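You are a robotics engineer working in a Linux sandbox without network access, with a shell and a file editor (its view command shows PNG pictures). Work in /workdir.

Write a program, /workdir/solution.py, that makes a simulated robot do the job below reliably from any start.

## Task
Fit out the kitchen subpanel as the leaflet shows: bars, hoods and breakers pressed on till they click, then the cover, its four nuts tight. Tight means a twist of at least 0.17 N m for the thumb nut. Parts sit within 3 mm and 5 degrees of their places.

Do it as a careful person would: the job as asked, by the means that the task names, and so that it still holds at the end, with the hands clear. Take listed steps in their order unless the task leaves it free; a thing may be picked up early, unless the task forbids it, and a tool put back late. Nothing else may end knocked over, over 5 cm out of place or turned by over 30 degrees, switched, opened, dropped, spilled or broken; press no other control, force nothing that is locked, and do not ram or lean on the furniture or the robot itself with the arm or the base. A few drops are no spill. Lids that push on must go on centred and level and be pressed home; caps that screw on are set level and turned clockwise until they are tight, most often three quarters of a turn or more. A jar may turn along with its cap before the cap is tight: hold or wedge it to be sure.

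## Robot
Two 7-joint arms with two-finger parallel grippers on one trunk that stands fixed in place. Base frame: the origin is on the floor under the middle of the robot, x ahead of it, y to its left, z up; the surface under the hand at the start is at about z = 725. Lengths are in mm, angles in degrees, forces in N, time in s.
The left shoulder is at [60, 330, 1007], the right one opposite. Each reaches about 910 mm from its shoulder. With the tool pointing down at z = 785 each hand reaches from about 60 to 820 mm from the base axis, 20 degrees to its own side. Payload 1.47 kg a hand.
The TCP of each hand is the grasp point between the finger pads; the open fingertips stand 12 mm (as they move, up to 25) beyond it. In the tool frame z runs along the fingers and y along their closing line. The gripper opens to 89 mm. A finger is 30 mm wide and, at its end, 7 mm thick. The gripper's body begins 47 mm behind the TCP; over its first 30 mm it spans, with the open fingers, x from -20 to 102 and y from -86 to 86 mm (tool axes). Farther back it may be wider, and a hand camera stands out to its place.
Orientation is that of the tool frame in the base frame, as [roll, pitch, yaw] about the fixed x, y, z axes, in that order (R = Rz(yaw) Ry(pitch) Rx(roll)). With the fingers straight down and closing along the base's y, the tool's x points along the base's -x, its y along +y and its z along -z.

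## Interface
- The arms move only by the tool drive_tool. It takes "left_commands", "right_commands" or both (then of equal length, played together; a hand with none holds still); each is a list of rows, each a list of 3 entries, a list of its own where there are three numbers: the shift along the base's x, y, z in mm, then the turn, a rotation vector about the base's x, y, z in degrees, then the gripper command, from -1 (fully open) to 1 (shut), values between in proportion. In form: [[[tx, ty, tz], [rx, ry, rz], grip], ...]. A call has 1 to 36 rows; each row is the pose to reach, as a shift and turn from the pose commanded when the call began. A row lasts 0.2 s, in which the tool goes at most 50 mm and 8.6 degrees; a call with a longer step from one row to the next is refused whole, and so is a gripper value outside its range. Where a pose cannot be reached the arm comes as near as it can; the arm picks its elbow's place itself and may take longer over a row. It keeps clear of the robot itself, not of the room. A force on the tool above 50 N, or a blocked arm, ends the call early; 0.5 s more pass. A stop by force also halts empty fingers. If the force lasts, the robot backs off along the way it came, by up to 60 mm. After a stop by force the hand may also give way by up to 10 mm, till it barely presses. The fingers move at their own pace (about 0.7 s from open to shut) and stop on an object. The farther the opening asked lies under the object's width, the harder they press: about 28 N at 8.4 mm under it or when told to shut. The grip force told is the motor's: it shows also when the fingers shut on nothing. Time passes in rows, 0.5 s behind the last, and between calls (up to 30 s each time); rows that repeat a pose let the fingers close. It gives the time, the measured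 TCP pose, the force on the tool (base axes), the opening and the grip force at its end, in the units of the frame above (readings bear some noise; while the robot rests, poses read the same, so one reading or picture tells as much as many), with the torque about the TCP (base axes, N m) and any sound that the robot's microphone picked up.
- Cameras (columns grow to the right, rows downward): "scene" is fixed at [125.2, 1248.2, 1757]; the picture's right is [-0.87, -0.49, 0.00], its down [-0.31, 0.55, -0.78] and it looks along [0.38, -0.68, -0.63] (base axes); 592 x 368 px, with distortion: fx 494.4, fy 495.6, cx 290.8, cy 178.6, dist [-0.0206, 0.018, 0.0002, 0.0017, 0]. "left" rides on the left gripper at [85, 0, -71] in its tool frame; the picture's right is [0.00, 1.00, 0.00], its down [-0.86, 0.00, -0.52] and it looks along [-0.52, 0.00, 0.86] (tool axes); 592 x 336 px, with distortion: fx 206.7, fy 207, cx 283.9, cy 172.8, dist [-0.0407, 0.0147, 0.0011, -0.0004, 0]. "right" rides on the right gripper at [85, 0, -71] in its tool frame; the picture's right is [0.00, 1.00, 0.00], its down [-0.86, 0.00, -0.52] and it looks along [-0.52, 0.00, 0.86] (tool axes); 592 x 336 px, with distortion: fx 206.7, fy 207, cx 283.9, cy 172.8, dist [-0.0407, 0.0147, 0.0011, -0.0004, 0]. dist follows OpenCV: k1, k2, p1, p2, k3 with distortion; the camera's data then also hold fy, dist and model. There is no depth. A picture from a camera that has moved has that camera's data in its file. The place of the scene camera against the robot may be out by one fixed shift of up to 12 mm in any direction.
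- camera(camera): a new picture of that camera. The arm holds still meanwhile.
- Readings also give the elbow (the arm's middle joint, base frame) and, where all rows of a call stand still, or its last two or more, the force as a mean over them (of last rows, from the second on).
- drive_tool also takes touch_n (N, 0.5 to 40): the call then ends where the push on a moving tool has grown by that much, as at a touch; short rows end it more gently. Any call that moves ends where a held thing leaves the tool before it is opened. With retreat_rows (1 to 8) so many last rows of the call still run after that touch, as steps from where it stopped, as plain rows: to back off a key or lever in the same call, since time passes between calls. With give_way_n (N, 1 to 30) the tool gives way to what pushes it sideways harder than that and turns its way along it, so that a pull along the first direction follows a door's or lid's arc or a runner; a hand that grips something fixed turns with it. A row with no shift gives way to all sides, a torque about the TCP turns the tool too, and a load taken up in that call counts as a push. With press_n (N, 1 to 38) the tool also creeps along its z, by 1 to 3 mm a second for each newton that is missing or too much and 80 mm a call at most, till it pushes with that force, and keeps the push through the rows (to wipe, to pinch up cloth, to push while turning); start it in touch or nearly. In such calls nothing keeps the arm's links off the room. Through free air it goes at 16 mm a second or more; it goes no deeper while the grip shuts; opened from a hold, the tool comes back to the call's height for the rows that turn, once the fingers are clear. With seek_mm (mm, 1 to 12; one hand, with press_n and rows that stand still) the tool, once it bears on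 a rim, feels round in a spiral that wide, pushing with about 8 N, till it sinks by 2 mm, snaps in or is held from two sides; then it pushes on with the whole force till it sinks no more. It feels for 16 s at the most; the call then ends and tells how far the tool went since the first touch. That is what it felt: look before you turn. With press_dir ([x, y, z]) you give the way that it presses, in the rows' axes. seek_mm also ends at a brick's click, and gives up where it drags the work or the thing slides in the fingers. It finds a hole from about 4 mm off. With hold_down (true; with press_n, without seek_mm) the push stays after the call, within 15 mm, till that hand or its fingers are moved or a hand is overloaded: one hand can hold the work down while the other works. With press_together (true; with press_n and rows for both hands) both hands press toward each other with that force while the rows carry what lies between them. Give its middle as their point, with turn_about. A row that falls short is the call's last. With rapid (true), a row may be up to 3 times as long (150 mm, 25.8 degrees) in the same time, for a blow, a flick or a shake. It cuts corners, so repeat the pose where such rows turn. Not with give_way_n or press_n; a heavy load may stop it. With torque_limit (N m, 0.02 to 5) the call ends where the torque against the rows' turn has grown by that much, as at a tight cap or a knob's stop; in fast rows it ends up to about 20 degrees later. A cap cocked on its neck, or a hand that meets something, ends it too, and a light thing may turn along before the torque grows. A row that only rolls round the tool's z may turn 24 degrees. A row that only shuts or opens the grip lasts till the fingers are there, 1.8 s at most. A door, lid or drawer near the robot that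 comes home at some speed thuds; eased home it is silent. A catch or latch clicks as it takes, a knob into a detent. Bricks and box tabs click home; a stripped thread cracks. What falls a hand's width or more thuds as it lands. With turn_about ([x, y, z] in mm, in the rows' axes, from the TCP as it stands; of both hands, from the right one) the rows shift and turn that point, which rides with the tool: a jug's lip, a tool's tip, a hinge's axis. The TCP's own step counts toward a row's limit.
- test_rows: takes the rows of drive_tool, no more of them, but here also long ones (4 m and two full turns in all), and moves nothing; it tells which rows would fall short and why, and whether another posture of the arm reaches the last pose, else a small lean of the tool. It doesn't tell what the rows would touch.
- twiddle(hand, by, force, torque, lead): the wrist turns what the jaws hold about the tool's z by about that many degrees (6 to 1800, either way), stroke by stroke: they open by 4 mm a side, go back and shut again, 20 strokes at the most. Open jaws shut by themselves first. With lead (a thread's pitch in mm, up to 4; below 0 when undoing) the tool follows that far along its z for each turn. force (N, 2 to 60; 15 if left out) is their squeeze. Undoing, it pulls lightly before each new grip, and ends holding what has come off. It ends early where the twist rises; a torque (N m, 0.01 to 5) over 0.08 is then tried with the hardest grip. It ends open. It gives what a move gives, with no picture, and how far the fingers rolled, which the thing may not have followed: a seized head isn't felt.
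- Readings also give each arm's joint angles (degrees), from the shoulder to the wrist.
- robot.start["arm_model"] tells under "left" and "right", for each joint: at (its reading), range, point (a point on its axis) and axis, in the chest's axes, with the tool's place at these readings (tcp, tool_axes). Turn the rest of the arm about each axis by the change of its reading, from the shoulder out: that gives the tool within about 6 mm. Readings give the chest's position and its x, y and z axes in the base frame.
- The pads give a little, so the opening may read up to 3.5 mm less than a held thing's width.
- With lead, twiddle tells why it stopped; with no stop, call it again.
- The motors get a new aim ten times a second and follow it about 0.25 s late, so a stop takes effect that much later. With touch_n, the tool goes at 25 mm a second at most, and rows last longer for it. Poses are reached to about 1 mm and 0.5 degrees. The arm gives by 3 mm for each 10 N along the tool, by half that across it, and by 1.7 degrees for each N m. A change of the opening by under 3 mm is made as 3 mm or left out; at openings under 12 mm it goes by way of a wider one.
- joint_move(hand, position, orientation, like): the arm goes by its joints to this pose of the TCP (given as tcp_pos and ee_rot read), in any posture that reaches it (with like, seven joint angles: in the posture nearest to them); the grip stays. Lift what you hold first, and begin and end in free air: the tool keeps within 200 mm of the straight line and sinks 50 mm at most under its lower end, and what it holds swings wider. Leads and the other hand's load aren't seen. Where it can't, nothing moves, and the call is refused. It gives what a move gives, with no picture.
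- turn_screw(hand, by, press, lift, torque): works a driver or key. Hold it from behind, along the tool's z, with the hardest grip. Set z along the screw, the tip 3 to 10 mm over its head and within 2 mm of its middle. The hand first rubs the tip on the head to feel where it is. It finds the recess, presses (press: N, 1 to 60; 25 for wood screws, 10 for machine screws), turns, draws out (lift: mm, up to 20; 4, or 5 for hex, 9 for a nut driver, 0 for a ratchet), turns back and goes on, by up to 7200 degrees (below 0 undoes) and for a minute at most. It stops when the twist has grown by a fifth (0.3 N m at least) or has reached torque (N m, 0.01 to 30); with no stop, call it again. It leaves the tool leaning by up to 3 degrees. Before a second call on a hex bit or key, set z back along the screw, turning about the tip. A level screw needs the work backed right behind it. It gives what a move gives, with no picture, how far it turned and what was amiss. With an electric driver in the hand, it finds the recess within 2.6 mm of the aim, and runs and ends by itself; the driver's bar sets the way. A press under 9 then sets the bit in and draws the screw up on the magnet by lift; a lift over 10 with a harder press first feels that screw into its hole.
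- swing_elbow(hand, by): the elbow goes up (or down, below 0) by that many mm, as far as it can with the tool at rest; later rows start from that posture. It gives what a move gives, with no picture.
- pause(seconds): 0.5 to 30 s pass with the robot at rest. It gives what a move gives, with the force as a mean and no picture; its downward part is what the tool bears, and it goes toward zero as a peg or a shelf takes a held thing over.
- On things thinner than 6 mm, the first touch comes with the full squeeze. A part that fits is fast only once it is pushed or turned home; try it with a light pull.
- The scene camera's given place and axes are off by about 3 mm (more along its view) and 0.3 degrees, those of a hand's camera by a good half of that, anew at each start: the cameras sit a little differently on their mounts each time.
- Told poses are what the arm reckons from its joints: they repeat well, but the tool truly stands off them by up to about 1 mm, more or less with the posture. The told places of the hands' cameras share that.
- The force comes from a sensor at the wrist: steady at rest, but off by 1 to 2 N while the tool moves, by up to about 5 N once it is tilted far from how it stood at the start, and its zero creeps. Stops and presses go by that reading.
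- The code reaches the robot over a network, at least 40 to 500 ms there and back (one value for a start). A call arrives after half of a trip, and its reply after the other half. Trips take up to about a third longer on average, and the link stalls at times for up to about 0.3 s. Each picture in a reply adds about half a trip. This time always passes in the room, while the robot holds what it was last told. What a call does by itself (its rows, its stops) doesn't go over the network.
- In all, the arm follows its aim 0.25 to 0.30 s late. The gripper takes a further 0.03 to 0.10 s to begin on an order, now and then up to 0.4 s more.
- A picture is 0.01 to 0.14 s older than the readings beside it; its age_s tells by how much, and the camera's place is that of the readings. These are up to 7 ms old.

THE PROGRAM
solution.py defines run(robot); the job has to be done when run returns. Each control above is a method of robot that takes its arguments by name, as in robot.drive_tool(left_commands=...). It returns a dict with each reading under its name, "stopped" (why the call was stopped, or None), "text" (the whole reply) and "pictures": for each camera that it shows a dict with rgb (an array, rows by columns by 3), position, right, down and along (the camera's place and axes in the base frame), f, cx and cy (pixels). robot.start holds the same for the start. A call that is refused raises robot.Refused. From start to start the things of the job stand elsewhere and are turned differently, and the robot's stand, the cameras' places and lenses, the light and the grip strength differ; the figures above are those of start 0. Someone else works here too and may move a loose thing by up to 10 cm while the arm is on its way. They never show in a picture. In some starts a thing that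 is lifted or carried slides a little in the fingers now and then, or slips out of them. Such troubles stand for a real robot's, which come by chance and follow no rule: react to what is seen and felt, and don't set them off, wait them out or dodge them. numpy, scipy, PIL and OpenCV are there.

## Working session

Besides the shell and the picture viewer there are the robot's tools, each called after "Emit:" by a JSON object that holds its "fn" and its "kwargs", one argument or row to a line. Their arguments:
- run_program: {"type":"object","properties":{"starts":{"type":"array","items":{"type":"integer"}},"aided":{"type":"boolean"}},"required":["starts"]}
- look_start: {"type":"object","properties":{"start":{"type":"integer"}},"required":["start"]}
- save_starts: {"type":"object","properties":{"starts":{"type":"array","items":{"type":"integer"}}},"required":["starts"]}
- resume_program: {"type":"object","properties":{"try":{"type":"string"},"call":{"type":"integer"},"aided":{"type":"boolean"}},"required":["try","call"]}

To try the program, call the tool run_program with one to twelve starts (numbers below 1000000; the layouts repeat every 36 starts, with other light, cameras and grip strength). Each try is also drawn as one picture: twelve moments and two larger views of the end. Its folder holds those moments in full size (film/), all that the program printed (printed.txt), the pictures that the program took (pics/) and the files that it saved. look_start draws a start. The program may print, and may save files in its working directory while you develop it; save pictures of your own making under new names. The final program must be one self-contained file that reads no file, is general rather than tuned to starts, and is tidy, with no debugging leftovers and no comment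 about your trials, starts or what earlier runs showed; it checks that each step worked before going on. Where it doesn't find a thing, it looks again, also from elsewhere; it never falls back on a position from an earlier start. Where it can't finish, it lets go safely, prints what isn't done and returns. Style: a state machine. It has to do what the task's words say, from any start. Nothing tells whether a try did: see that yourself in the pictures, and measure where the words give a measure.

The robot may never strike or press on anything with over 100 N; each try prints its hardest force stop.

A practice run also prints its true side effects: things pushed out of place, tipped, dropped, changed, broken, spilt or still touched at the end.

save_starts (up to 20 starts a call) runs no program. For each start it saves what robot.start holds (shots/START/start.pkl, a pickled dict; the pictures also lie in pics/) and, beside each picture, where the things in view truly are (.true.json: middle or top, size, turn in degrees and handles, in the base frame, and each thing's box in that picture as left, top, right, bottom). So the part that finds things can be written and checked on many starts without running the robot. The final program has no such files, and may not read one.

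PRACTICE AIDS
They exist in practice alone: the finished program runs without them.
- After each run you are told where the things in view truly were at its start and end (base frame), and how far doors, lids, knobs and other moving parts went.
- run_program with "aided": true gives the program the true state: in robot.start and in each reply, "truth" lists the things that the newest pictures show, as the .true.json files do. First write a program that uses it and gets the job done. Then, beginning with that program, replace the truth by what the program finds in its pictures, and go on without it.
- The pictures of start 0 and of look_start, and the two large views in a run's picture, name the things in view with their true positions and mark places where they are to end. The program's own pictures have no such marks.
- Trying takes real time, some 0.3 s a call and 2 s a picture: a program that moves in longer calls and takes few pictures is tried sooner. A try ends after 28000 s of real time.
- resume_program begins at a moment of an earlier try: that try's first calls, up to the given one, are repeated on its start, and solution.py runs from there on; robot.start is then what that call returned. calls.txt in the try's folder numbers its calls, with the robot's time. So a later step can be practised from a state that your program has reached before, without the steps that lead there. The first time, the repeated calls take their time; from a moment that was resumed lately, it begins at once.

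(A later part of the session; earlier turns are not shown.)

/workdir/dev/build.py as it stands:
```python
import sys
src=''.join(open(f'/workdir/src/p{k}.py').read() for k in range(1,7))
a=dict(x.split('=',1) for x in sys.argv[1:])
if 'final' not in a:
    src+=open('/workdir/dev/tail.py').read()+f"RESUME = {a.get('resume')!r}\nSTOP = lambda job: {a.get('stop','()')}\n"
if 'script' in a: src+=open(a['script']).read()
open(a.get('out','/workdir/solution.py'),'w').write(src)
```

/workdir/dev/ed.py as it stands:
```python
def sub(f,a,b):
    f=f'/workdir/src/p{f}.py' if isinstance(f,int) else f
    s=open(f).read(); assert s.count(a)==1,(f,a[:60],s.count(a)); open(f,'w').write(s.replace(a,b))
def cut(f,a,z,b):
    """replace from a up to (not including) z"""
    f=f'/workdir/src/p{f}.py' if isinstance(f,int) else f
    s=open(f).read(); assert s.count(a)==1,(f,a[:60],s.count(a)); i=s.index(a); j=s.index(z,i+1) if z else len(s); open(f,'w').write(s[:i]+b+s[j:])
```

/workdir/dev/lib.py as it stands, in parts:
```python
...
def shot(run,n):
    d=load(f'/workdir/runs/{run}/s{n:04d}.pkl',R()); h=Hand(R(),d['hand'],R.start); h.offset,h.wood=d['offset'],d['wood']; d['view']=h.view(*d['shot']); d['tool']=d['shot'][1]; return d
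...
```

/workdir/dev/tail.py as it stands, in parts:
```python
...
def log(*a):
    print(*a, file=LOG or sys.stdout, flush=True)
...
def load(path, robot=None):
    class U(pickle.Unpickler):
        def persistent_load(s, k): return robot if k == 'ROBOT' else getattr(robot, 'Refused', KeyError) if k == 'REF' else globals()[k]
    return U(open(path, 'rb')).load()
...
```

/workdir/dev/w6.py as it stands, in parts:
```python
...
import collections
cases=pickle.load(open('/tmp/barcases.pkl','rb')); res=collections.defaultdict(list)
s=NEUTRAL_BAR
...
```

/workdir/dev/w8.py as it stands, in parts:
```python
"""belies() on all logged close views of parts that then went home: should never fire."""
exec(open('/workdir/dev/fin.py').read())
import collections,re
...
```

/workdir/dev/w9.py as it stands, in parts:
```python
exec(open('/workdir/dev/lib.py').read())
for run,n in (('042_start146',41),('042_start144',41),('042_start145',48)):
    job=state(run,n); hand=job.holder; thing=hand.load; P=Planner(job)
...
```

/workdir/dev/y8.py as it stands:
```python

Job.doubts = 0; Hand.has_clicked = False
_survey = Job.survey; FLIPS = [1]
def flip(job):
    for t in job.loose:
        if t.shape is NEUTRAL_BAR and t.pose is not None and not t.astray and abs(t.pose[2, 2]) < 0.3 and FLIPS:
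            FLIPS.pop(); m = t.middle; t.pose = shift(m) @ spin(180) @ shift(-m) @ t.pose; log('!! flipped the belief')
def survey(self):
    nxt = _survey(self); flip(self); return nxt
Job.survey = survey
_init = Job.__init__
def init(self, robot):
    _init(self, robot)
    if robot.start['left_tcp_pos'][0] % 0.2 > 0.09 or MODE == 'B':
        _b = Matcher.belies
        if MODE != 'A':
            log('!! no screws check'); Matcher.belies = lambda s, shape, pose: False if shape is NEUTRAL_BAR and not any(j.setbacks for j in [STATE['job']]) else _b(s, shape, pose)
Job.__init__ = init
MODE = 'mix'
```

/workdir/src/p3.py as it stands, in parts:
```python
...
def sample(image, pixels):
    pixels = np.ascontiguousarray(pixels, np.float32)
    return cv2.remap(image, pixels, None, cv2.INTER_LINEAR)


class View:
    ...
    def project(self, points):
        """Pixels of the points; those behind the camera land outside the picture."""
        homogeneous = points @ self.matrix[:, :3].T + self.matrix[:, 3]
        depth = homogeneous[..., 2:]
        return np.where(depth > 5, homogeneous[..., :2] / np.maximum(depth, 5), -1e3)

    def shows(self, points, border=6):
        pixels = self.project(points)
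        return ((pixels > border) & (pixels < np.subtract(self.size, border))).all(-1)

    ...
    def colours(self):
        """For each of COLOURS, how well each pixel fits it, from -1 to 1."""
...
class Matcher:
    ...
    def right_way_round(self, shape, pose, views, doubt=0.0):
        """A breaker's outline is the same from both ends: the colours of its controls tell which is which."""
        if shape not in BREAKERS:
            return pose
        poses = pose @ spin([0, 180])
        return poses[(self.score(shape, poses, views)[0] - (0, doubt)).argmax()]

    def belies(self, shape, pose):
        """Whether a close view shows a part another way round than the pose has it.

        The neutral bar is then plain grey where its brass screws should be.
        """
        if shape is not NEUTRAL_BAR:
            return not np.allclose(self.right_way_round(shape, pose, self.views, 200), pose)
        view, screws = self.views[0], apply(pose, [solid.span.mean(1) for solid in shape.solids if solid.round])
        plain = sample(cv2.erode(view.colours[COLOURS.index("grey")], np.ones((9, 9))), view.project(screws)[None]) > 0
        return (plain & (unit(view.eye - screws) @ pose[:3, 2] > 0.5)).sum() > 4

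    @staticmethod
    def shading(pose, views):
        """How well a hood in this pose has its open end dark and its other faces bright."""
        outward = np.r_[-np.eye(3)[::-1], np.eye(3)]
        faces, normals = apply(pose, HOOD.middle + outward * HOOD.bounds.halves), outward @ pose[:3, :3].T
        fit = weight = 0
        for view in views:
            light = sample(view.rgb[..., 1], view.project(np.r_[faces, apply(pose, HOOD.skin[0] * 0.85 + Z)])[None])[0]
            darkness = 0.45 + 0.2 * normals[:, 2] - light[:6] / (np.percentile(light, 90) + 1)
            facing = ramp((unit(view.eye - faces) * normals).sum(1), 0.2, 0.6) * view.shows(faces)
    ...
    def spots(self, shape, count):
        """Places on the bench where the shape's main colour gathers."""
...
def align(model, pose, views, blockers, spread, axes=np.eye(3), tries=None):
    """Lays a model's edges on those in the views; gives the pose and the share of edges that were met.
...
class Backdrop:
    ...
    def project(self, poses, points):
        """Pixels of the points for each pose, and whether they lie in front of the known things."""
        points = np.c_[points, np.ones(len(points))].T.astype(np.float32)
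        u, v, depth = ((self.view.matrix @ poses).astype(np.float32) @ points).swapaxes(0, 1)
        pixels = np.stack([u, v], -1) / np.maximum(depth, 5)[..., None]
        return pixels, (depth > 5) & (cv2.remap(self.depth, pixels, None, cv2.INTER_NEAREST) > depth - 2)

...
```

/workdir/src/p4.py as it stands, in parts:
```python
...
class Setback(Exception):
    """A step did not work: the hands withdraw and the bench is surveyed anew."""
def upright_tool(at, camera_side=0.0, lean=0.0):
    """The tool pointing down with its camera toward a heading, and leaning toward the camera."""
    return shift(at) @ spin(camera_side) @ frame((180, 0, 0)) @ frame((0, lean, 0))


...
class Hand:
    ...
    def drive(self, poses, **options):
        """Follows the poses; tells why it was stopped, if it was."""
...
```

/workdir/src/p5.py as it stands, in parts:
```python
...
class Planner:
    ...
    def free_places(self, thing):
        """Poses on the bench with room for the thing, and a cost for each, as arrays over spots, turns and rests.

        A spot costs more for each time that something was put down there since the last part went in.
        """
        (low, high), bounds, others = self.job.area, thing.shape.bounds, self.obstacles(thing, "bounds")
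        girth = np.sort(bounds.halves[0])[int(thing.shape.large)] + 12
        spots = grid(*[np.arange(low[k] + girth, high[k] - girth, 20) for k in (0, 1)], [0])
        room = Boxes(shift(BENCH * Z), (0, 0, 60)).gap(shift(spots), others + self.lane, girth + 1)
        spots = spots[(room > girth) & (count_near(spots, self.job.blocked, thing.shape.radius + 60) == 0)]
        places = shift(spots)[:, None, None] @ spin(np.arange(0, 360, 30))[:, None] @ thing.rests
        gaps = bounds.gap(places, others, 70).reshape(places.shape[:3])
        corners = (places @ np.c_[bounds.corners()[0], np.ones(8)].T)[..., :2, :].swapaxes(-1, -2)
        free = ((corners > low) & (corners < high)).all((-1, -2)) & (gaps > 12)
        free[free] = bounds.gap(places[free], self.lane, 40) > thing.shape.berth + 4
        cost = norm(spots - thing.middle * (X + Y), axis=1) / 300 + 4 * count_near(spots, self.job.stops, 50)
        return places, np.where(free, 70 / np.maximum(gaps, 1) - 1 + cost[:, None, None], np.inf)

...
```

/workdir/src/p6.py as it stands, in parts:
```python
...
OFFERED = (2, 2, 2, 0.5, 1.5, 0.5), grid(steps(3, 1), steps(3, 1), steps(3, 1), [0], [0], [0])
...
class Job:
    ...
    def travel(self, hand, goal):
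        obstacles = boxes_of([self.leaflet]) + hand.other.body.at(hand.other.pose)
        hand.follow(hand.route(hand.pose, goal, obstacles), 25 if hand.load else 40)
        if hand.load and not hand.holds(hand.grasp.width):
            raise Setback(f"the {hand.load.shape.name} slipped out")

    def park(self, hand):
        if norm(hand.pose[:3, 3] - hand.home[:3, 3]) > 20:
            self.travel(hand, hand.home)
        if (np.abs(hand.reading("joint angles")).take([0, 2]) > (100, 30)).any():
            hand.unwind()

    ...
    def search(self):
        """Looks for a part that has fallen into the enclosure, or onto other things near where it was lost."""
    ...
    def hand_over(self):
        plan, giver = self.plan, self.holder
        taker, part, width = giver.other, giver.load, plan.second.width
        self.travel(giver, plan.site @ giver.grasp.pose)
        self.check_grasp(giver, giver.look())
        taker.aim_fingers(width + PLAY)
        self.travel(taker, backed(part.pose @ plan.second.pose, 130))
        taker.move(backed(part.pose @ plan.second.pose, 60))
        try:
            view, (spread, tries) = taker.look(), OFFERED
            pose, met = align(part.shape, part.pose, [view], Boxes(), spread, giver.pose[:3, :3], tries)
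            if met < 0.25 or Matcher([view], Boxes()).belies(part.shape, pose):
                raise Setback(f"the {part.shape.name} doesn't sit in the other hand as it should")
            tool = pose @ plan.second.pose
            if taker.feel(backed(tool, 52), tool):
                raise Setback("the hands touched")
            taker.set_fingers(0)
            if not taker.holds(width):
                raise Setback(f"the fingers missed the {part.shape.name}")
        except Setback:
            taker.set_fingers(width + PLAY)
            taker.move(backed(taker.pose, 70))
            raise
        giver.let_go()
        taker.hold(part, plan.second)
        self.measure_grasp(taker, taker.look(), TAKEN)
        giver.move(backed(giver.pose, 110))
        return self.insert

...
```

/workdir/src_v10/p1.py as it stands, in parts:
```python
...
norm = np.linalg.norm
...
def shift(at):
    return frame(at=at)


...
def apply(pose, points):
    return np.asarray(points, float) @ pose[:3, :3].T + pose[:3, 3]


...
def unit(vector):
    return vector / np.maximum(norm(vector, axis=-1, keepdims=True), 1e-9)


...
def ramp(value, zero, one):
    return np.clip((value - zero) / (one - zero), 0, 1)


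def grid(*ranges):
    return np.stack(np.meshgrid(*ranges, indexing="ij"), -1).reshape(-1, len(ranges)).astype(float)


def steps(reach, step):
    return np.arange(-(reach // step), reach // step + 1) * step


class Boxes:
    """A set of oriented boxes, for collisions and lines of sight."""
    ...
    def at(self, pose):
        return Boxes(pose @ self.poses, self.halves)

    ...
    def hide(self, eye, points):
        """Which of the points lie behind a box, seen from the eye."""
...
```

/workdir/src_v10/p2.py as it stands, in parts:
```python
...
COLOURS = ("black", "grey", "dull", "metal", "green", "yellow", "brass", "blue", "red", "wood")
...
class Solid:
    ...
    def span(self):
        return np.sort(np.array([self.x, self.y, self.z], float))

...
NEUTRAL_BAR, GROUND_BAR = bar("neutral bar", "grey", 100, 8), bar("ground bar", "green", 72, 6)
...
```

```bash
cd /workdir && grep -nE "^(PLAN|!!|   stray|strays|==)" runs/043_start12/log.txt | sed -n '/== 27/,/== 47/p' | cut -c1-230 | head -40; awk '/^== 40[0-9] (fish|put_down|choose)/,/^== 41[0-9] survey/' runs/043_start12/log.txt | sed -E 's/ T \[[^]]*\]| q \[[^]]*\]//g' | cut -c1-220 | head -40
```

```text
22:== 27 pick real 171 cpu 26
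28:== 32 put_down real 182 cpu 26
34:== 37 choose real 200 cpu 27
36:PLAN enclosure right cost 0.6 w3 at [560.  117.6 796.5] tilt 0 up [0. 0. 1.] -> None [540.  117.6 796.5] tilt 0 up [0. 0. 1.]
37:== 39 pick real 204 cpu 27
42:== 43 pull real 210 cpu 27
47:!! injected ('panel', 'pull')
48:!! inject ('panel', 'pull')
50:== 48 recover real 216 cpu 27
51:== 48 survey real 216 cpu 27
67:== 72 choose real 290 cpu 46
70:PLAN nut left cost 4.6 w24 at [475.3  49.7 753.9] tilt 0 up [0. 0. 1.] -> None [ 497.  -111.6  753.9] tilt 0 up [0. 0. 1.]
71:== 75 pick real 308 cpu 48
77:== 80 put_down real 316 cpu 49
83:== 85 choose real 330 cpu 49
85:PLAN ground bar left cost 6.6 w18 at [458.1 329.9 757. ] tilt 0 up [0. 0. 1.] -> (65, 53, 34) [705.  52. 791.] tilt 0 up [0. 0. 1.]
86:== 87 pick real 334 cpu 49
92:== 92 insert real 341 cpu 49
100:== 97 press real 357 cpu 50
107:== 103 leave real 373 cpu 50
110:== 105 choose real 377 cpu 50
112:PLAN enclosure right cost 0.6 w3 at [546.4 116.  796.5] tilt 0 up [0. 0. 1.] -> None [556.4 116.  796.5] tilt 0 up [0. 0. 1.]
113:== 107 pick real 389 cpu 54
118:== 111 pull real 397 cpu 55
124:== 116 choose real 405 cpu 55
126:PLAN neutral bar left cost 31.7 w16 at [518.3 -34.3 756.5] tilt 30 up [0. 1. 0.] -> None [435.4  14.8 756.6] tilt 30 up [0. 1. 0.]
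127:== 118 fish real 420 cpu 61
133:== 123 put_down real 434 cpu 62
138:== 127 choose real 446 cpu 62
139:== 127 survey real 446 cpu 62
155:== 151 choose real 542 cpu 81
158:PLAN neutral bar right cost 11.1 w22 at [458.1 113.5 755. ] tilt 0 up [0. 1. 0.] -> HO [520.  102.6 862.6] g2 [12.  0. 32.] (-55, 53, 34) [709.2 185.5 791. ] tilt 0 up [0. 0. 1.]
159:== 155 pick real 557 cpu 81
164:!! injected ('holds', 'pick')
166:!! inject ('holds', 'pick')
168:== 160 recover real 566 cpu 82
170:== 161 survey real 567 cpu 82
186:== 185 choose real 618 cpu 98
189:PLAN neutral bar right cost 11.3 w22 at [441.1  30.7 755. ] tilt 0 up [0. 1. 0.] -> HO [520.   -7.4 862.6] g2 [-12.   0.  32.] (-55, 53, 34) [709.4 161.4 791. ] tilt 0 up [0. 0. 1.]
190:== 189 pick real 631 cpu 99
== 403 choose real 1202 cpu 215
404 t911 l drive12  [400.3 579.8 939.3] F [0.3 0.2 0.2] o 88.8 
PLAN hood left cost 35.4 w28 at [692.9 107.3 768.5] tilt 0 up [1. 0. 0.] -> None [458.2  70.5 763.1] tilt 2 up [ 1. -0.  0.]
== 405 fish real 1214 cpu 218
406 t918 l drive16  [693.  107.1 838.3] F [ 0.  -0.1  0.1] o 40.0 
407 t921 l drive15 {'touch_n': 4.0} [692.4 107.1 768.7] F [0.  0.3 0.4] o 40.0 
408 t923 l drive1  [692.4 107.  769.1] F [-0.1  0.3  0.5] o 29.2 
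409 t924 l drive4 {'give_way_n': 1} [692.4 107.  769.1] F [0.2 0.4 0.7] o 29.2 
410 t928 l drive15 {'touch_n': 9} [692.7 107.1 839.4] F [0.1 0.  0.2] o 29.2 
== 410 put_down real 1224 cpu 218
411 t932 l drive14  [458.4  69.8 884.2] F [0.  0.1 0.3] o 0.0 heard: thud | stopped in row 14 (left hand): the held thing left the tool; the commanded pose is now the measured one
!! Setback in put_down: the hood slipped out
== 411 recover real 1228 cpu 218
412 t933 l drive1  [458.5  69.8 884.5] F [0.  0.5 0.3] o 0.0 heard: thud, thud, thud
413 t934 l drive1  [458.5  69.8 884.4] F [0.2 0.1 0.3] o 42.5 
== 413 survey real 1230 cpu 218
```

```bash
cd /workdir && python3 - <<'E'
import cv2,numpy as np
def g(r,n): return cv2.resize(cv2.imread(f'runs/043_start{r}/a{n:04d}_neutral.jpg')[100:672,340:840],None,fx=.72,fy=.72,interpolation=cv2.INTER_AREA)
cv2.imwrite('v/w.png',np.vstack([np.hstack([g(10,n) for n in (30,35,38,84,105)]),np.hstack([g(19,n) for n in (89,94,97,143,151)])]))
E
```

```text
(no output)
```

View /workdir/v/w.png

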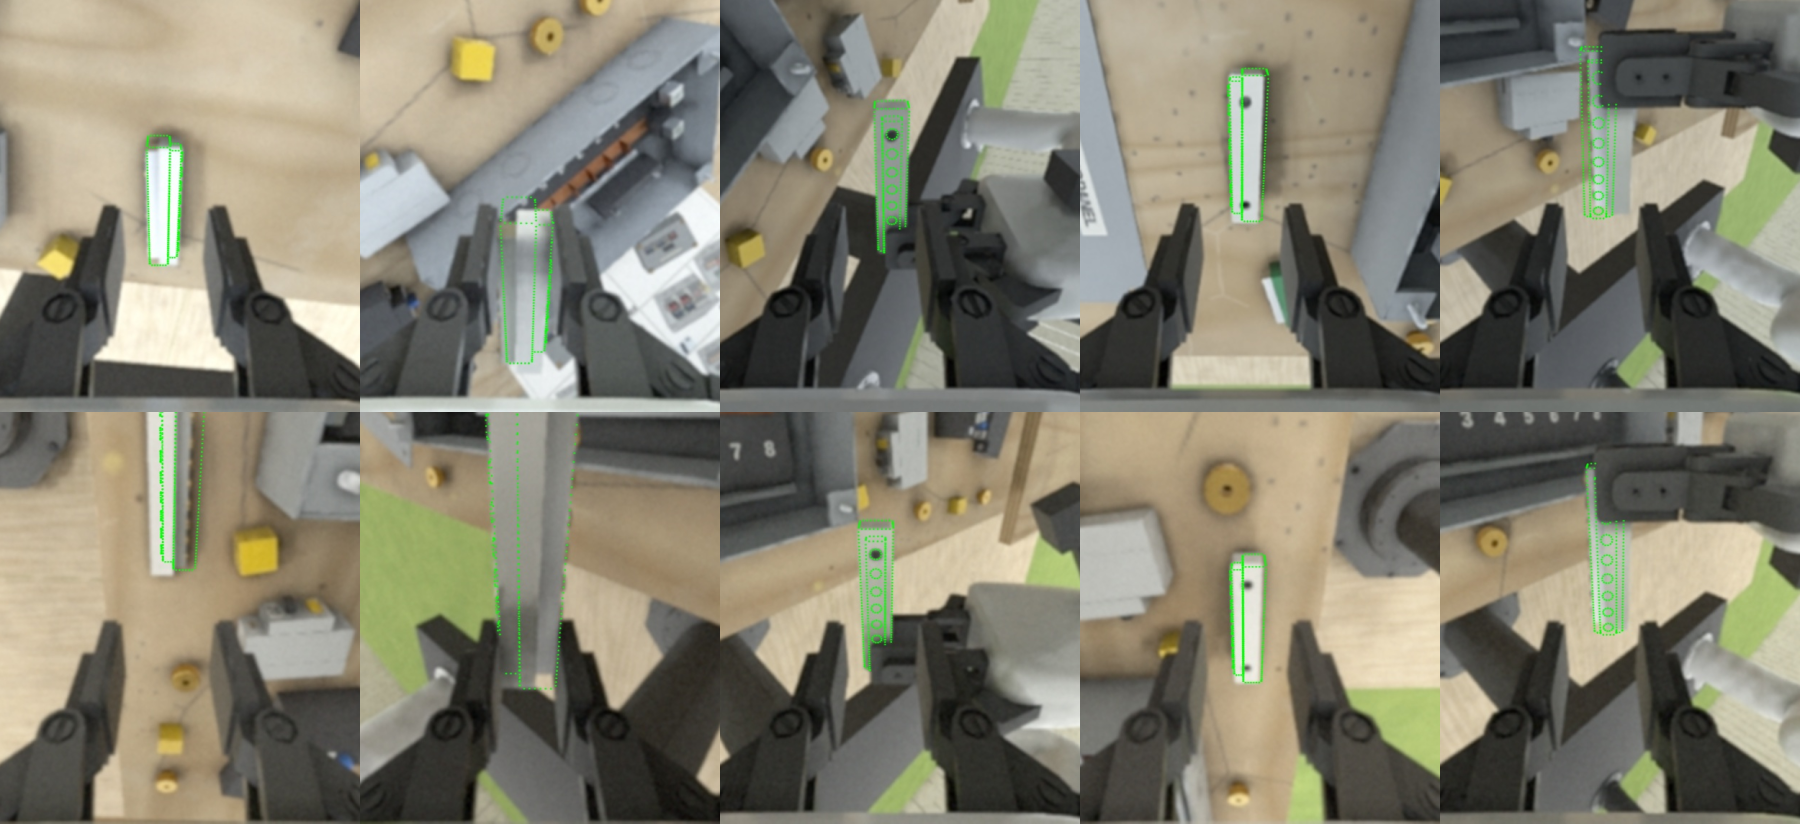

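```bash
cd /workdir && export OMP_NUM_THREADS=1 OPENBLAS_NUM_THREADS=1 && cat > dev/w11.py <<'E'
exec(open('/workdir/dev/fin.py').read())
import collections,re
s=NEUTRAL_BAR
def cue(P,v):
    pts=apply(P,np.array([x.span.mean(1) for x in s.solids if x.round]))
    ok=v.shows(pts)&~v.hands.hide(v.eye,pts)&(unit(v.eye-pts)@P[:3,2]>0.5)
    red,light,blue=np.log(v.rgb/v.bench+.04).transpose(2,0,1); cool=(blue-red).astype(np.float32); px=v.project(pts)[None]
    return ok,sample(cv2.erode(cool,np.ones((5,5))),px)[0],sample(cv2.erode(cool,np.ones((7,7))),px)[0],sample(cv2.dilate(v.colours[COLOURS.index('brass')],np.ones((7,7))),px)[0]
def pose(d):
    P=[p for m,p in d['things'] if m=='neutral bar'][0]
    return align(s,P,[d['view']],Boxes(),OFFERED[0],np.eye(3),OFFERED[1])[0]
res=collections.defaultdict(list)
for run,n,kind,name,met in pickle.load(open('/tmp/barcases.pkl','rb')):
    if name!='neutral bar': continue
    d=shot(run,n); P=pose(d)
    for dx in (0,5.6):
        ok,a,b,c=cue(P@shift(dx*X),d['view'])
        if ok.sum()>3: res[kind,dx].append([ok.sum(),(a[ok]<-.15).mean(),(b[ok]<-.15).mean(),(c[ok]>0).mean()])
for k,r in sorted(res.items()): print(k,len(r),np.min(r,0).round(2).tolist())
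neg=[('043_start10',n) for n in (38,42,47,105,196,245)]+[('043_start19',n) for n in (97,101,105,151,230)]+[('042_start145',43)]
for r in (145,14,15,20):
    L=open(f'/workdir/runs/043_start{r}/log.txt').read(); neg.append((f'043_start{r}',int(re.findall(r'align a(\d+)_neutral',L[:L.index('other hand')])[-1])))
for run,n in neg:
    d=shot(run,n); ok,a,b,c=cue(pose(d),d['view']); print(run,n,ok.sum(),(a[ok]<-.15).sum(),(b[ok]<-.15).sum(),(c[ok]>0).sum(),'min %.2f'%b[ok].min(initial=9))
E
python3 dev/w11.py; grep -n "WORK_AREA\|^BENCH" src/p1.py
```

```text
('hand_over1', 0) 43 [6.0, 0.86, 0.86, 0.83]
('hand_over1', 5.6) 43 [5.0, 0.0, 0.0, 0.0]
('hand_over2', 0) 43 [5.0, 0.83, 0.83, 0.83]
('hand_over2', 5.6) 43 [5.0, 0.0, 0.2, 0.0]
('insert0', 0) 51 [8.0, 1.0, 1.0, 0.88]
('insert0', 5.6) 51 [7.0, 0.0, 0.12, 0.0]
('insert1', 0) 51 [7.0, 0.5, 0.75, 0.62]
('insert1', 5.6) 51 [7.0, 0.0, 0.12, 0.0]
('pick0', 0) 8 [8.0, 1.0, 1.0, 1.0]
('pick0', 5.6) 8 [8.0, 0.0, 0.0, 0.0]
('pick1', 0) 8 [8.0, 1.0, 1.0, 1.0]
('pick1', 5.6) 8 [8.0, 0.0, 0.5, 0.38]
043_start10 38 6 0 0 0 min 0.39
043_start10 42 7 0 0 0 min 0.15
043_start10 47 8 0 0 0 min 0.27
043_start10 105 8 0 0 0 min 0.12
043_start10 196 8 0 0 0 min 0.19
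043_start10 245 6 0 0 0 min 0.38
043_start19 97 6 0 0 0 min 0.32
043_start19 101 6 0 0 0 min 0.26
043_start19 105 8 0 0 0 min 0.26
043_start19 151 6 0 0 0 min 0.18
043_start19 230 6 0 0 0 min 0.15
042_start145 43 6 0 0 0 min 0.37
043_start145 38 6 0 0 0 min 0.37
043_start14 43 6 0 0 0 min 0.16
043_start15 61 6 0 0 0 min 0.36
043_start20 38 6 0 0 0 min 0.33
17:BENCH = 725.0
18:WORK_AREA = np.array([[380.0, -520.0], [960.0, 880.0]])
```

```bash
cd /workdir && python3 - <<'E'
import glob,re,ast,numpy as np
out=[]
for f in sorted(glob.glob('runs/0[2-4]*/log.txt')):
    L=open(f).read().split('\n')
    if any('fake pop' in l or 'dropped on purpose' in l for l in L): pass
    prev=None
    for i,l in enumerate(L):
        if 'the held thing left the tool' in l and i+1<len(L) and 'slipped out' in L[i+1]:
            m=re.search(r'\[\s*([-\d.]+)\s+([-\d.]+)\s+([-\d.]+)\s*\]',l); at=np.array(m.groups(),float)
            name=re.search(r'the (.*) slipped',L[i+1]).group(1); st=re.search(r'Setback in (\w+)',L[i+1]).group(1)
            before=next((x for x in L[i::-1] if x.startswith("[('enclosur")),None); after=next((x for x in L[i:] if x.startswith("[('enclosur")),None)
            if not after: continue
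            A=ast.literal_eval(after[:after.index(')] ')+2]); c=[np.array(p) for n,p in A if n==name[:8] and p]; miss=any(p is None for n,p in A if n==name[:8])
            out.append((f.split('/')[1],st,name,at.round().tolist(),'MISSING' if miss else min(round(np.linalg.norm((p-at)[:2])) for p in c),re.search(r'row (\d+)',l).group(1),re.search(r'drive(\d+)',l).group(1)))
print(len(out))
import collections
d=collections.defaultdict(list)
for o in out: d[o[2]].append(o[4])
for k,v in d.items(): print(k,sorted(x for x in v if x!='MISSING'),'missing',v.count('MISSING'))
print(collections.Counter(o[1] for o in out)); print(np.percentile([o[3][2] for o in out],[5,25,50,75,95])); print(np.percentile([o[3][0] for o in out],[5,25,50,75,95]))
E
```

```text
58
nut [1, 2, 3, 11, 15, 27, 28, 33, 35, 36, 37, 42, 68, 83] missing 0
single breaker [2, 6, 9, 12, 12, 14, 15, 41, 46, 53, 72, 79, 86, 99] missing 3
neutral bar [3, 19, 41] missing 3
ground fault breaker [2, 43, 48, 148] missing 0
cover [9, 13, 13, 34, 876] missing 1
ground bar [66] missing 1
hood [138] missing 4
double breaker [117] missing 3
Counter({'insert': 27, 'put_down': 15, 'hand_over': 12, 'fish': 3, 'recover': 1})
[832.95 848.   851.   869.75 897.3 ]
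[453.5  521.75 585.5  647.5  748.45]
```

```bash
cd /workdir && export OMP_NUM_THREADS=1 OPENBLAS_NUM_THREADS=1 && python3 - <<'E'
s=open('dev/w11.py').read()
a=s.index('def cue'); b=s.index('def pose')
s=s[:a]+'''def cue(P,v):
    top=apply(P,grid(steps(42,1.5),steps(3,1.5),[22]))
    top=top[v.shows(top)&~v.hands.hide(v.eye,top)&(unit(v.eye-top)@P[:3,2]>0.5)]
    if len(top)<100: return None
    px=v.project(top)[None]; b=sample(v.colours[COLOURS.index('brass')],px)
    red,light,blue=np.log(v.rgb/v.bench+.04).transpose(2,0,1); c=sample((blue-red).astype(np.float32),px)
    return [len(top),(b>0).mean(),(b>-.5).mean(),(b+1).mean()/2,(c<-.15).mean()]
'''+s[b:]
s=s.replace('''        ok,a,b,c=cue(P@shift(dx*X),d['view'])
        if ok.sum()>3: res[kind,dx].append([ok.sum(),(a[ok]<-.15).mean(),(b[ok]<-.15).mean(),(c[ok]>0).mean()])''','''        c=cue(P@shift((dx,dx/2,0)),d['view'])
        if c: res[kind,dx].append(c)''')
s=s[:s.rindex("    d=shot(run,n); ok")]+"    d=shot(run,n); print(run,n,np.round(cue(pose(d),d['view']),3).tolist())\n"
open('dev/w12.py','w').write(s)
E
python3 dev/w12.py
```

```text
('hand_over1', 0) 43 [215.0, 0.03, 0.05, 0.04, 0.05]
('hand_over1', 5.6) 43 [210.0, 0.03, 0.05, 0.04, 0.04]
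('hand_over2', 0) 43 [195.0, 0.1, 0.14, 0.11, 0.14]
('hand_over2', 5.6) 43 [213.0, 0.08, 0.09, 0.08, 0.09]
('insert0', 0) 51 [270.0, 0.09, 0.12, 0.1, 0.12]
('insert0', 5.6) 51 [214.0, 0.08, 0.1, 0.08, 0.1]
('insert1', 0) 51 [255.0, 0.09, 0.13, 0.11, 0.13]
('insert1', 5.6) 51 [214.0, 0.08, 0.11, 0.08, 0.11]
('pick0', 0) 8 [285.0, 0.04, 0.08, 0.06, 0.08]
('pick0', 5.6) 8 [285.0, 0.04, 0.06, 0.04, 0.07]
('pick1', 0) 8 [285.0, 0.14, 0.21, 0.16, 0.19]
('pick1', 5.6) 8 [218.0, 0.1, 0.12, 0.1, 0.13]
043_start10 38 [225.0, 0.0, 0.0, 0.0, 0.0]
043_start10 42 [245.0, 0.0, 0.0, 0.0, 0.0]
043_start10 47 [285.0, 0.0, 0.0, 0.0, 0.0]
043_start10 105 [273.0, 0.0, 0.0, 0.0, 0.0]
043_start10 196 [266.0, 0.0, 0.0, 0.0, 0.0]
043_start10 245 [230.0, 0.0, 0.0, 0.0, 0.0]
043_start19 97 [220.0, 0.0, 0.0, 0.0, 0.0]
043_start19 101 [220.0, 0.0, 0.0, 0.0, 0.0]
043_start19 105 [285.0, 0.0, 0.0, 0.0, 0.0]
043_start19 151 [230.0, 0.0, 0.0, 0.0, 0.0]
043_start19 230 [232.0, 0.0, 0.0, 0.0, 0.0]
042_start145 43 [225.0, 0.0, 0.0, 0.0, 0.0]
043_start145 38 [230.0, 0.0, 0.0, 0.0, 0.0]
043_start14 43 [215.0, 0.0, 0.0, 0.0, 0.0]
043_start15 61 [230.0, 0.0, 0.0, 0.0, 0.0]
043_start20 38 [225.0, 0.0, 0.0, 0.0, 0.0]
```

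```bash
cd /workdir && export OMP_NUM_THREADS=1 OPENBLAS_NUM_THREADS=1 && python3 - <<'E'
s=open('dev/w12.py').read()
a=s.index('def cue'); b=s.index('def pose')
s=s[:a]+'''def cue(P,v):
    top=apply(P,grid(steps(42,1.5),[0],[22]))
    top=top[v.shows(top)&~v.hands.hide(v.eye,top)&(unit(v.eye-top)@P[:3,2]>0.5)]
    if len(top)<20: return None
    px=v.project(top)[None]; w=np.log(v.rgb/v.bench+.04)@np.float32((1,0,-1))
    return [len(top)]+[np.percentile(sample(cv2.dilate(w.astype(np.float32),np.ones((k,k))),px),q) for k in (5,7) for q in (75,90)]
'''+s[b:]
open('dev/w13.py','w').write(s)
E
python3 dev/w13.py
```

```text
('hand_over1', 0) 43 [43.0, 0.31, 0.42, 0.36, 0.42]
('hand_over1', 5.6) 43 [39.0, 0.17, 0.19, 0.34, 0.38]
('hand_over2', 0) 43 [39.0, 0.52, 0.63, 0.57, 0.63]
('hand_over2', 5.6) 43 [35.0, 0.15, 0.25, 0.31, 0.36]
('insert0', 0) 51 [54.0, 0.43, 0.51, 0.48, 0.53]
('insert0', 5.6) 51 [51.0, 0.18, 0.26, 0.29, 0.35]
('insert1', 0) 51 [51.0, 0.43, 0.51, 0.48, 0.53]
('insert1', 5.6) 51 [50.0, 0.18, 0.27, 0.31, 0.34]
('pick0', 0) 8 [57.0, 0.34, 0.4, 0.37, 0.42]
('pick0', 5.6) 8 [57.0, 0.21, 0.23, 0.32, 0.38]
('pick1', 0) 8 [57.0, 0.49, 0.6, 0.55, 0.63]
('pick1', 5.6) 8 [57.0, 0.21, 0.3, 0.35, 0.4]
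043_start10 38 [45.0, -0.394, -0.386, -0.393, -0.382]
043_start10 42 [47.0, -0.345, -0.299, -0.345, -0.279]
043_start10 47 [57.0, -0.383, -0.353, -0.381, -0.34]
043_start10 105 [57.0, -0.393, -0.279, -0.319, -0.183]
043_start10 196 [57.0, -0.395, -0.328, -0.318, -0.223]
043_start10 245 [46.0, -0.385, -0.382, -0.384, -0.382]
043_start19 97 [44.0, -0.348, -0.323, -0.344, -0.322]
043_start19 101 [44.0, -0.289, -0.272, -0.277, -0.258]
043_start19 105 [57.0, -0.382, -0.307, -0.382, -0.3]
043_start19 151 [46.0, -0.381, -0.277, -0.375, -0.222]
043_start19 230 [46.0, -0.388, -0.245, -0.375, -0.19]
042_start145 43 [45.0, -0.38, -0.376, -0.376, -0.373]
043_start145 38 [46.0, -0.373, -0.365, -0.37, -0.363]
043_start14 43 [43.0, -0.362, -0.198, -0.36, -0.168]
043_start15 61 [46.0, -0.37, -0.36, -0.369, -0.358]
043_start20 38 [45.0, -0.356, -0.343, -0.355, -0.335]
```

```bash
cd /workdir && export OMP_NUM_THREADS=1 OPENBLAS_NUM_THREADS=1; PYTHONPATH=dev python3 - <<'E'
from ed import *
cut(3,'''    def belies(self, shape, pose):''','''    @staticmethod
    def shading(''','''    def belies(self, shape, pose):
        """Whether a close view shows a part another way round than the pose has it.

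        The neutral bar is grey on all sides: only the brass screws tell its top.
        """
        if shape is not NEUTRAL_BAR:
            return not np.allclose(self.right_way_round(shape, pose, self.views, 200), pose)
        view, top = self.views[0], apply(pose, grid(steps(42, 1.5), [0], [22]))
        top = top[view.shows(top) & ~view.hands.hide(view.eye, top) & (unit(view.eye - top) @ pose[:3, 2] > 0.5)]
        warmth = cv2.dilate(np.log(view.rgb / view.bench + 0.04) @ (1, 0, -1), np.ones((7, 7)))
        return len(top) > 20 and np.percentile(sample(warmth, view.project(top)[None]), 75) < 0.05

''')
sub(6,'''            self.travel(hand, hand.home)
''','''            self.travel(hand, upright_tool((540, hand.side * 110, 900)))
''')
E
cat dev/ed.py; grep -n -A16 "def belies" src/p3.py; python3 dev/w8.py | grep -v False; python3 - <<'E'
import glob,re,numpy as np
xs=[]
for f in glob.glob('/workdir/runs/0[24][0-9]_*/log.txt'):
    for l in open(f):
        m=re.match(r'PLAN (.*?) (left|right).*-> None \[\s*([-\d.]+)\s+([-\d.]+)',l)
        if m and m.group(1)!='enclosure': xs.append((float(m.group(3)),float(m.group(4))))
xs=np.array(xs); print(len(xs),np.percentile(xs[:,0],[0,10,25,50,75,90]),np.percentile(xs[:,1],[0,10,25,50,75,90,100]))
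E
grep -l "on the floor" runs/*/*.txt 2>/dev/null | head
```

```text
def sub(f,a,b):
    f=f'/workdir/src/p{f}.py' if isinstance(f,int) else f
    s=open(f).read(); assert s.count(a)==1,(f,a[:60],s.count(a)); open(f,'w').write(s.replace(a,b))
def cut(f,a,z,b):
    """replace from a up to (not including) z"""
    f=f'/workdir/src/p{f}.py' if isinstance(f,int) else f
    s=open(f).read(); assert s.count(a)==1,(f,a[:60],s.count(a)); i=s.index(a); j=s.index(z,i+1) if z else len(s); open(f,'w').write(s[:i]+b+s[j:])
183:    def belies(self, shape, pose):
184-        """Whether a close view shows a part another way round than the pose has it.
185-
186-        The neutral bar is grey on all sides: only the brass screws tell its top.
187-        """
188-        if shape is not NEUTRAL_BAR:
189-            return not np.allclose(self.right_way_round(shape, pose, self.views, 200), pose)
190-        view, top = self.views[0], apply(pose, grid(steps(42, 1.5), [0], [22]))
191-        top = top[view.shows(top) & ~view.hands.hide(view.eye, top) & (unit(view.eye - top) @ pose[:3, 2] > 0.5)]
192-        warmth = cv2.dilate(np.log(view.rgb / view.bench + 0.04) @ (1, 0, -1), np.ones((7, 7)))
193-        return len(top) > 20 and np.percentile(sample(warmth, view.project(top)[None]), 75) < 0.05
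194-
195-    @staticmethod
196-    def shading(pose, views):
197-        """How well a hood in this pose has its open end dark and its other faces bright."""
198-        outward = np.r_[-np.eye(3)[::-1], np.eye(3)]
199-        faces, normals = apply(pose, HOOD.middle + outward * HOOD.bounds.halves), outward @ pose[:3, :3].T
ground fault breaker [1464.4 1651.7 1856.6]
single breaker [ 326.1 1465.3 1584. ]
double breaker [2423.6 2705.  3114.2]
379 [386.3  437.04 463.15 507.3  611.5  735.78] [-384.5  -190.06  -59.95  119.5   329.65  544.56  677.4 ]Traceback (most recent call last):
  File "<stdin>", line 16, in <module>
  File "/workdir/dev/ed.py", line 3, in sub
    s=open(f).read(); assert s.count(a)==1,(f,a[:60],s.count(a)); open(f,'w').write(s.replace(a,b))
                             ^^^^^^^^^^^^^
AssertionError: ('/workdir/src/p6.py', '            self.travel(hand, hand.home)\n', 2)
```

View /workdir/runs/043_start12/film.png

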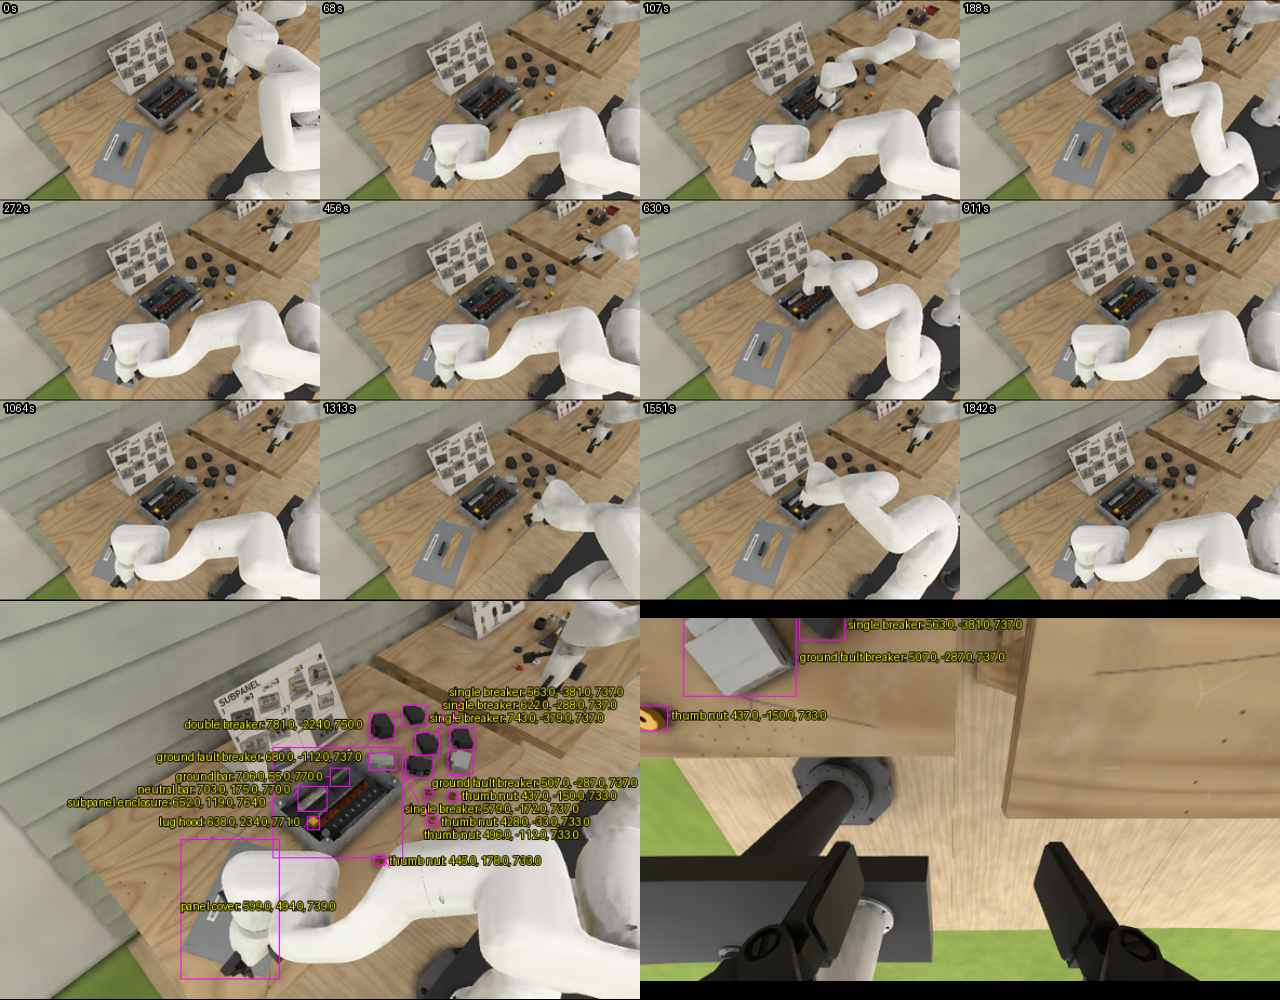

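```bash
cd /workdir && export OMP_NUM_THREADS=1 OPENBLAS_NUM_THREADS=1; PYTHONPATH=dev python3 - <<'E'
from ed import *
sub(6,'''            self.travel(hand, hand.home)
            raise Setback(f"no way to put''','''            self.travel(hand, upright_tool((540, hand.side * 110, 900)))
            raise Setback(f"no way to put''')
sub(5,'''        A spot costs more for each time that something was put down there since the last part went in.
''','''        A spot costs more near the bench's edge, and for each time that something was put down there of late.
''')
sub(5,'''        return places, np.where(free, 70''','''        cost += 3 * ramp(np.minimum(spots[:, :2] - low, high - spots[:, :2]).min(1), 130, 40)
        return places, np.where(free, 70''')
E
cat > dev/simcmp.sh <<'E'
export OMP_NUM_THREADS=1 OPENBLAS_NUM_THREADS=1
SRC=$1 NOISE=$2 DROPS=$3 python3 dev/sim.py -v $(seq 0 35) > /tmp/sim_$1_$2_$3.txt 2>&1
E
(bash dev/simcmp.sh src 1 0 &); timeout 560 bash dev/simcmp.sh src_v10 1 0; sleep 10
cat > dev/simsum.py <<'E'
import sys,re,numpy as np
for f in sys.argv[1:]:
    L=open(f).read().split('\n'); R=[l for l in L if re.match(r'\d+ \d+s',l)]
    xs=[float(m.group(1)) for l in L if not l.startswith('PLAN encl') for m in [re.search(r'-> None \[\s*([-\d.]+)',l)] if m]
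    print(f,len(R),'fails',[l.split()[0] for l in R if 'FAIL' in l or 'GIVEUP' in l],'extra moves',sum(l.count('[')-l.count('[e')*1 for l in R),'hand-overs',sum(l.count('>') for l in R),'x',np.percentile(xs,[0,10,25,50,75]).round())
E
python3 dev/simsum.py /tmp/sim_src_1_0.txt /tmp/sim_src_v10_1_0.txt
```

```text
/tmp/sim_src_1_0.txt 35 fails [] extra moves 138 hand-overs 290 x [426. 492. 516. 545. 589.]
/tmp/sim_src_v10_1_0.txt 36 fails [] extra moves 135 hand-overs 299 x [387. 428. 450. 475. 524.]
```

```bash
cd /workdir && tail -2 /tmp/sim_src_1_0.txt | cut -c1-200; sed -i "s/^MODE = 'mix'/MODE = 'A'/" dev/y8.py && python3 dev/build.py 'stop=("choose",) if not any(t.shape is NEUTRAL_BAR for t in job.loose) else ()' script=dev/y8.py
```

```text
PLAN nut left cost 10.1 w24 at [483.8 -10.9 753.9] tilt 0 up [0. 0. 1.] -> (-143, 88, 65.5) [694.  200.8 819.4] tilt 0 up [0. 0. 1.]
35 10s [er1[-30.  20.]] NB>r12 GB>r10 Hl4 Hl6 DB>r7 GFB>r11 GFB>r8 SB>r11 SB>r18 SB>r14 SB>r16 [er1[-30. -70.]] Cl3 Nl7 Nr9 Nr8 Nl10
```

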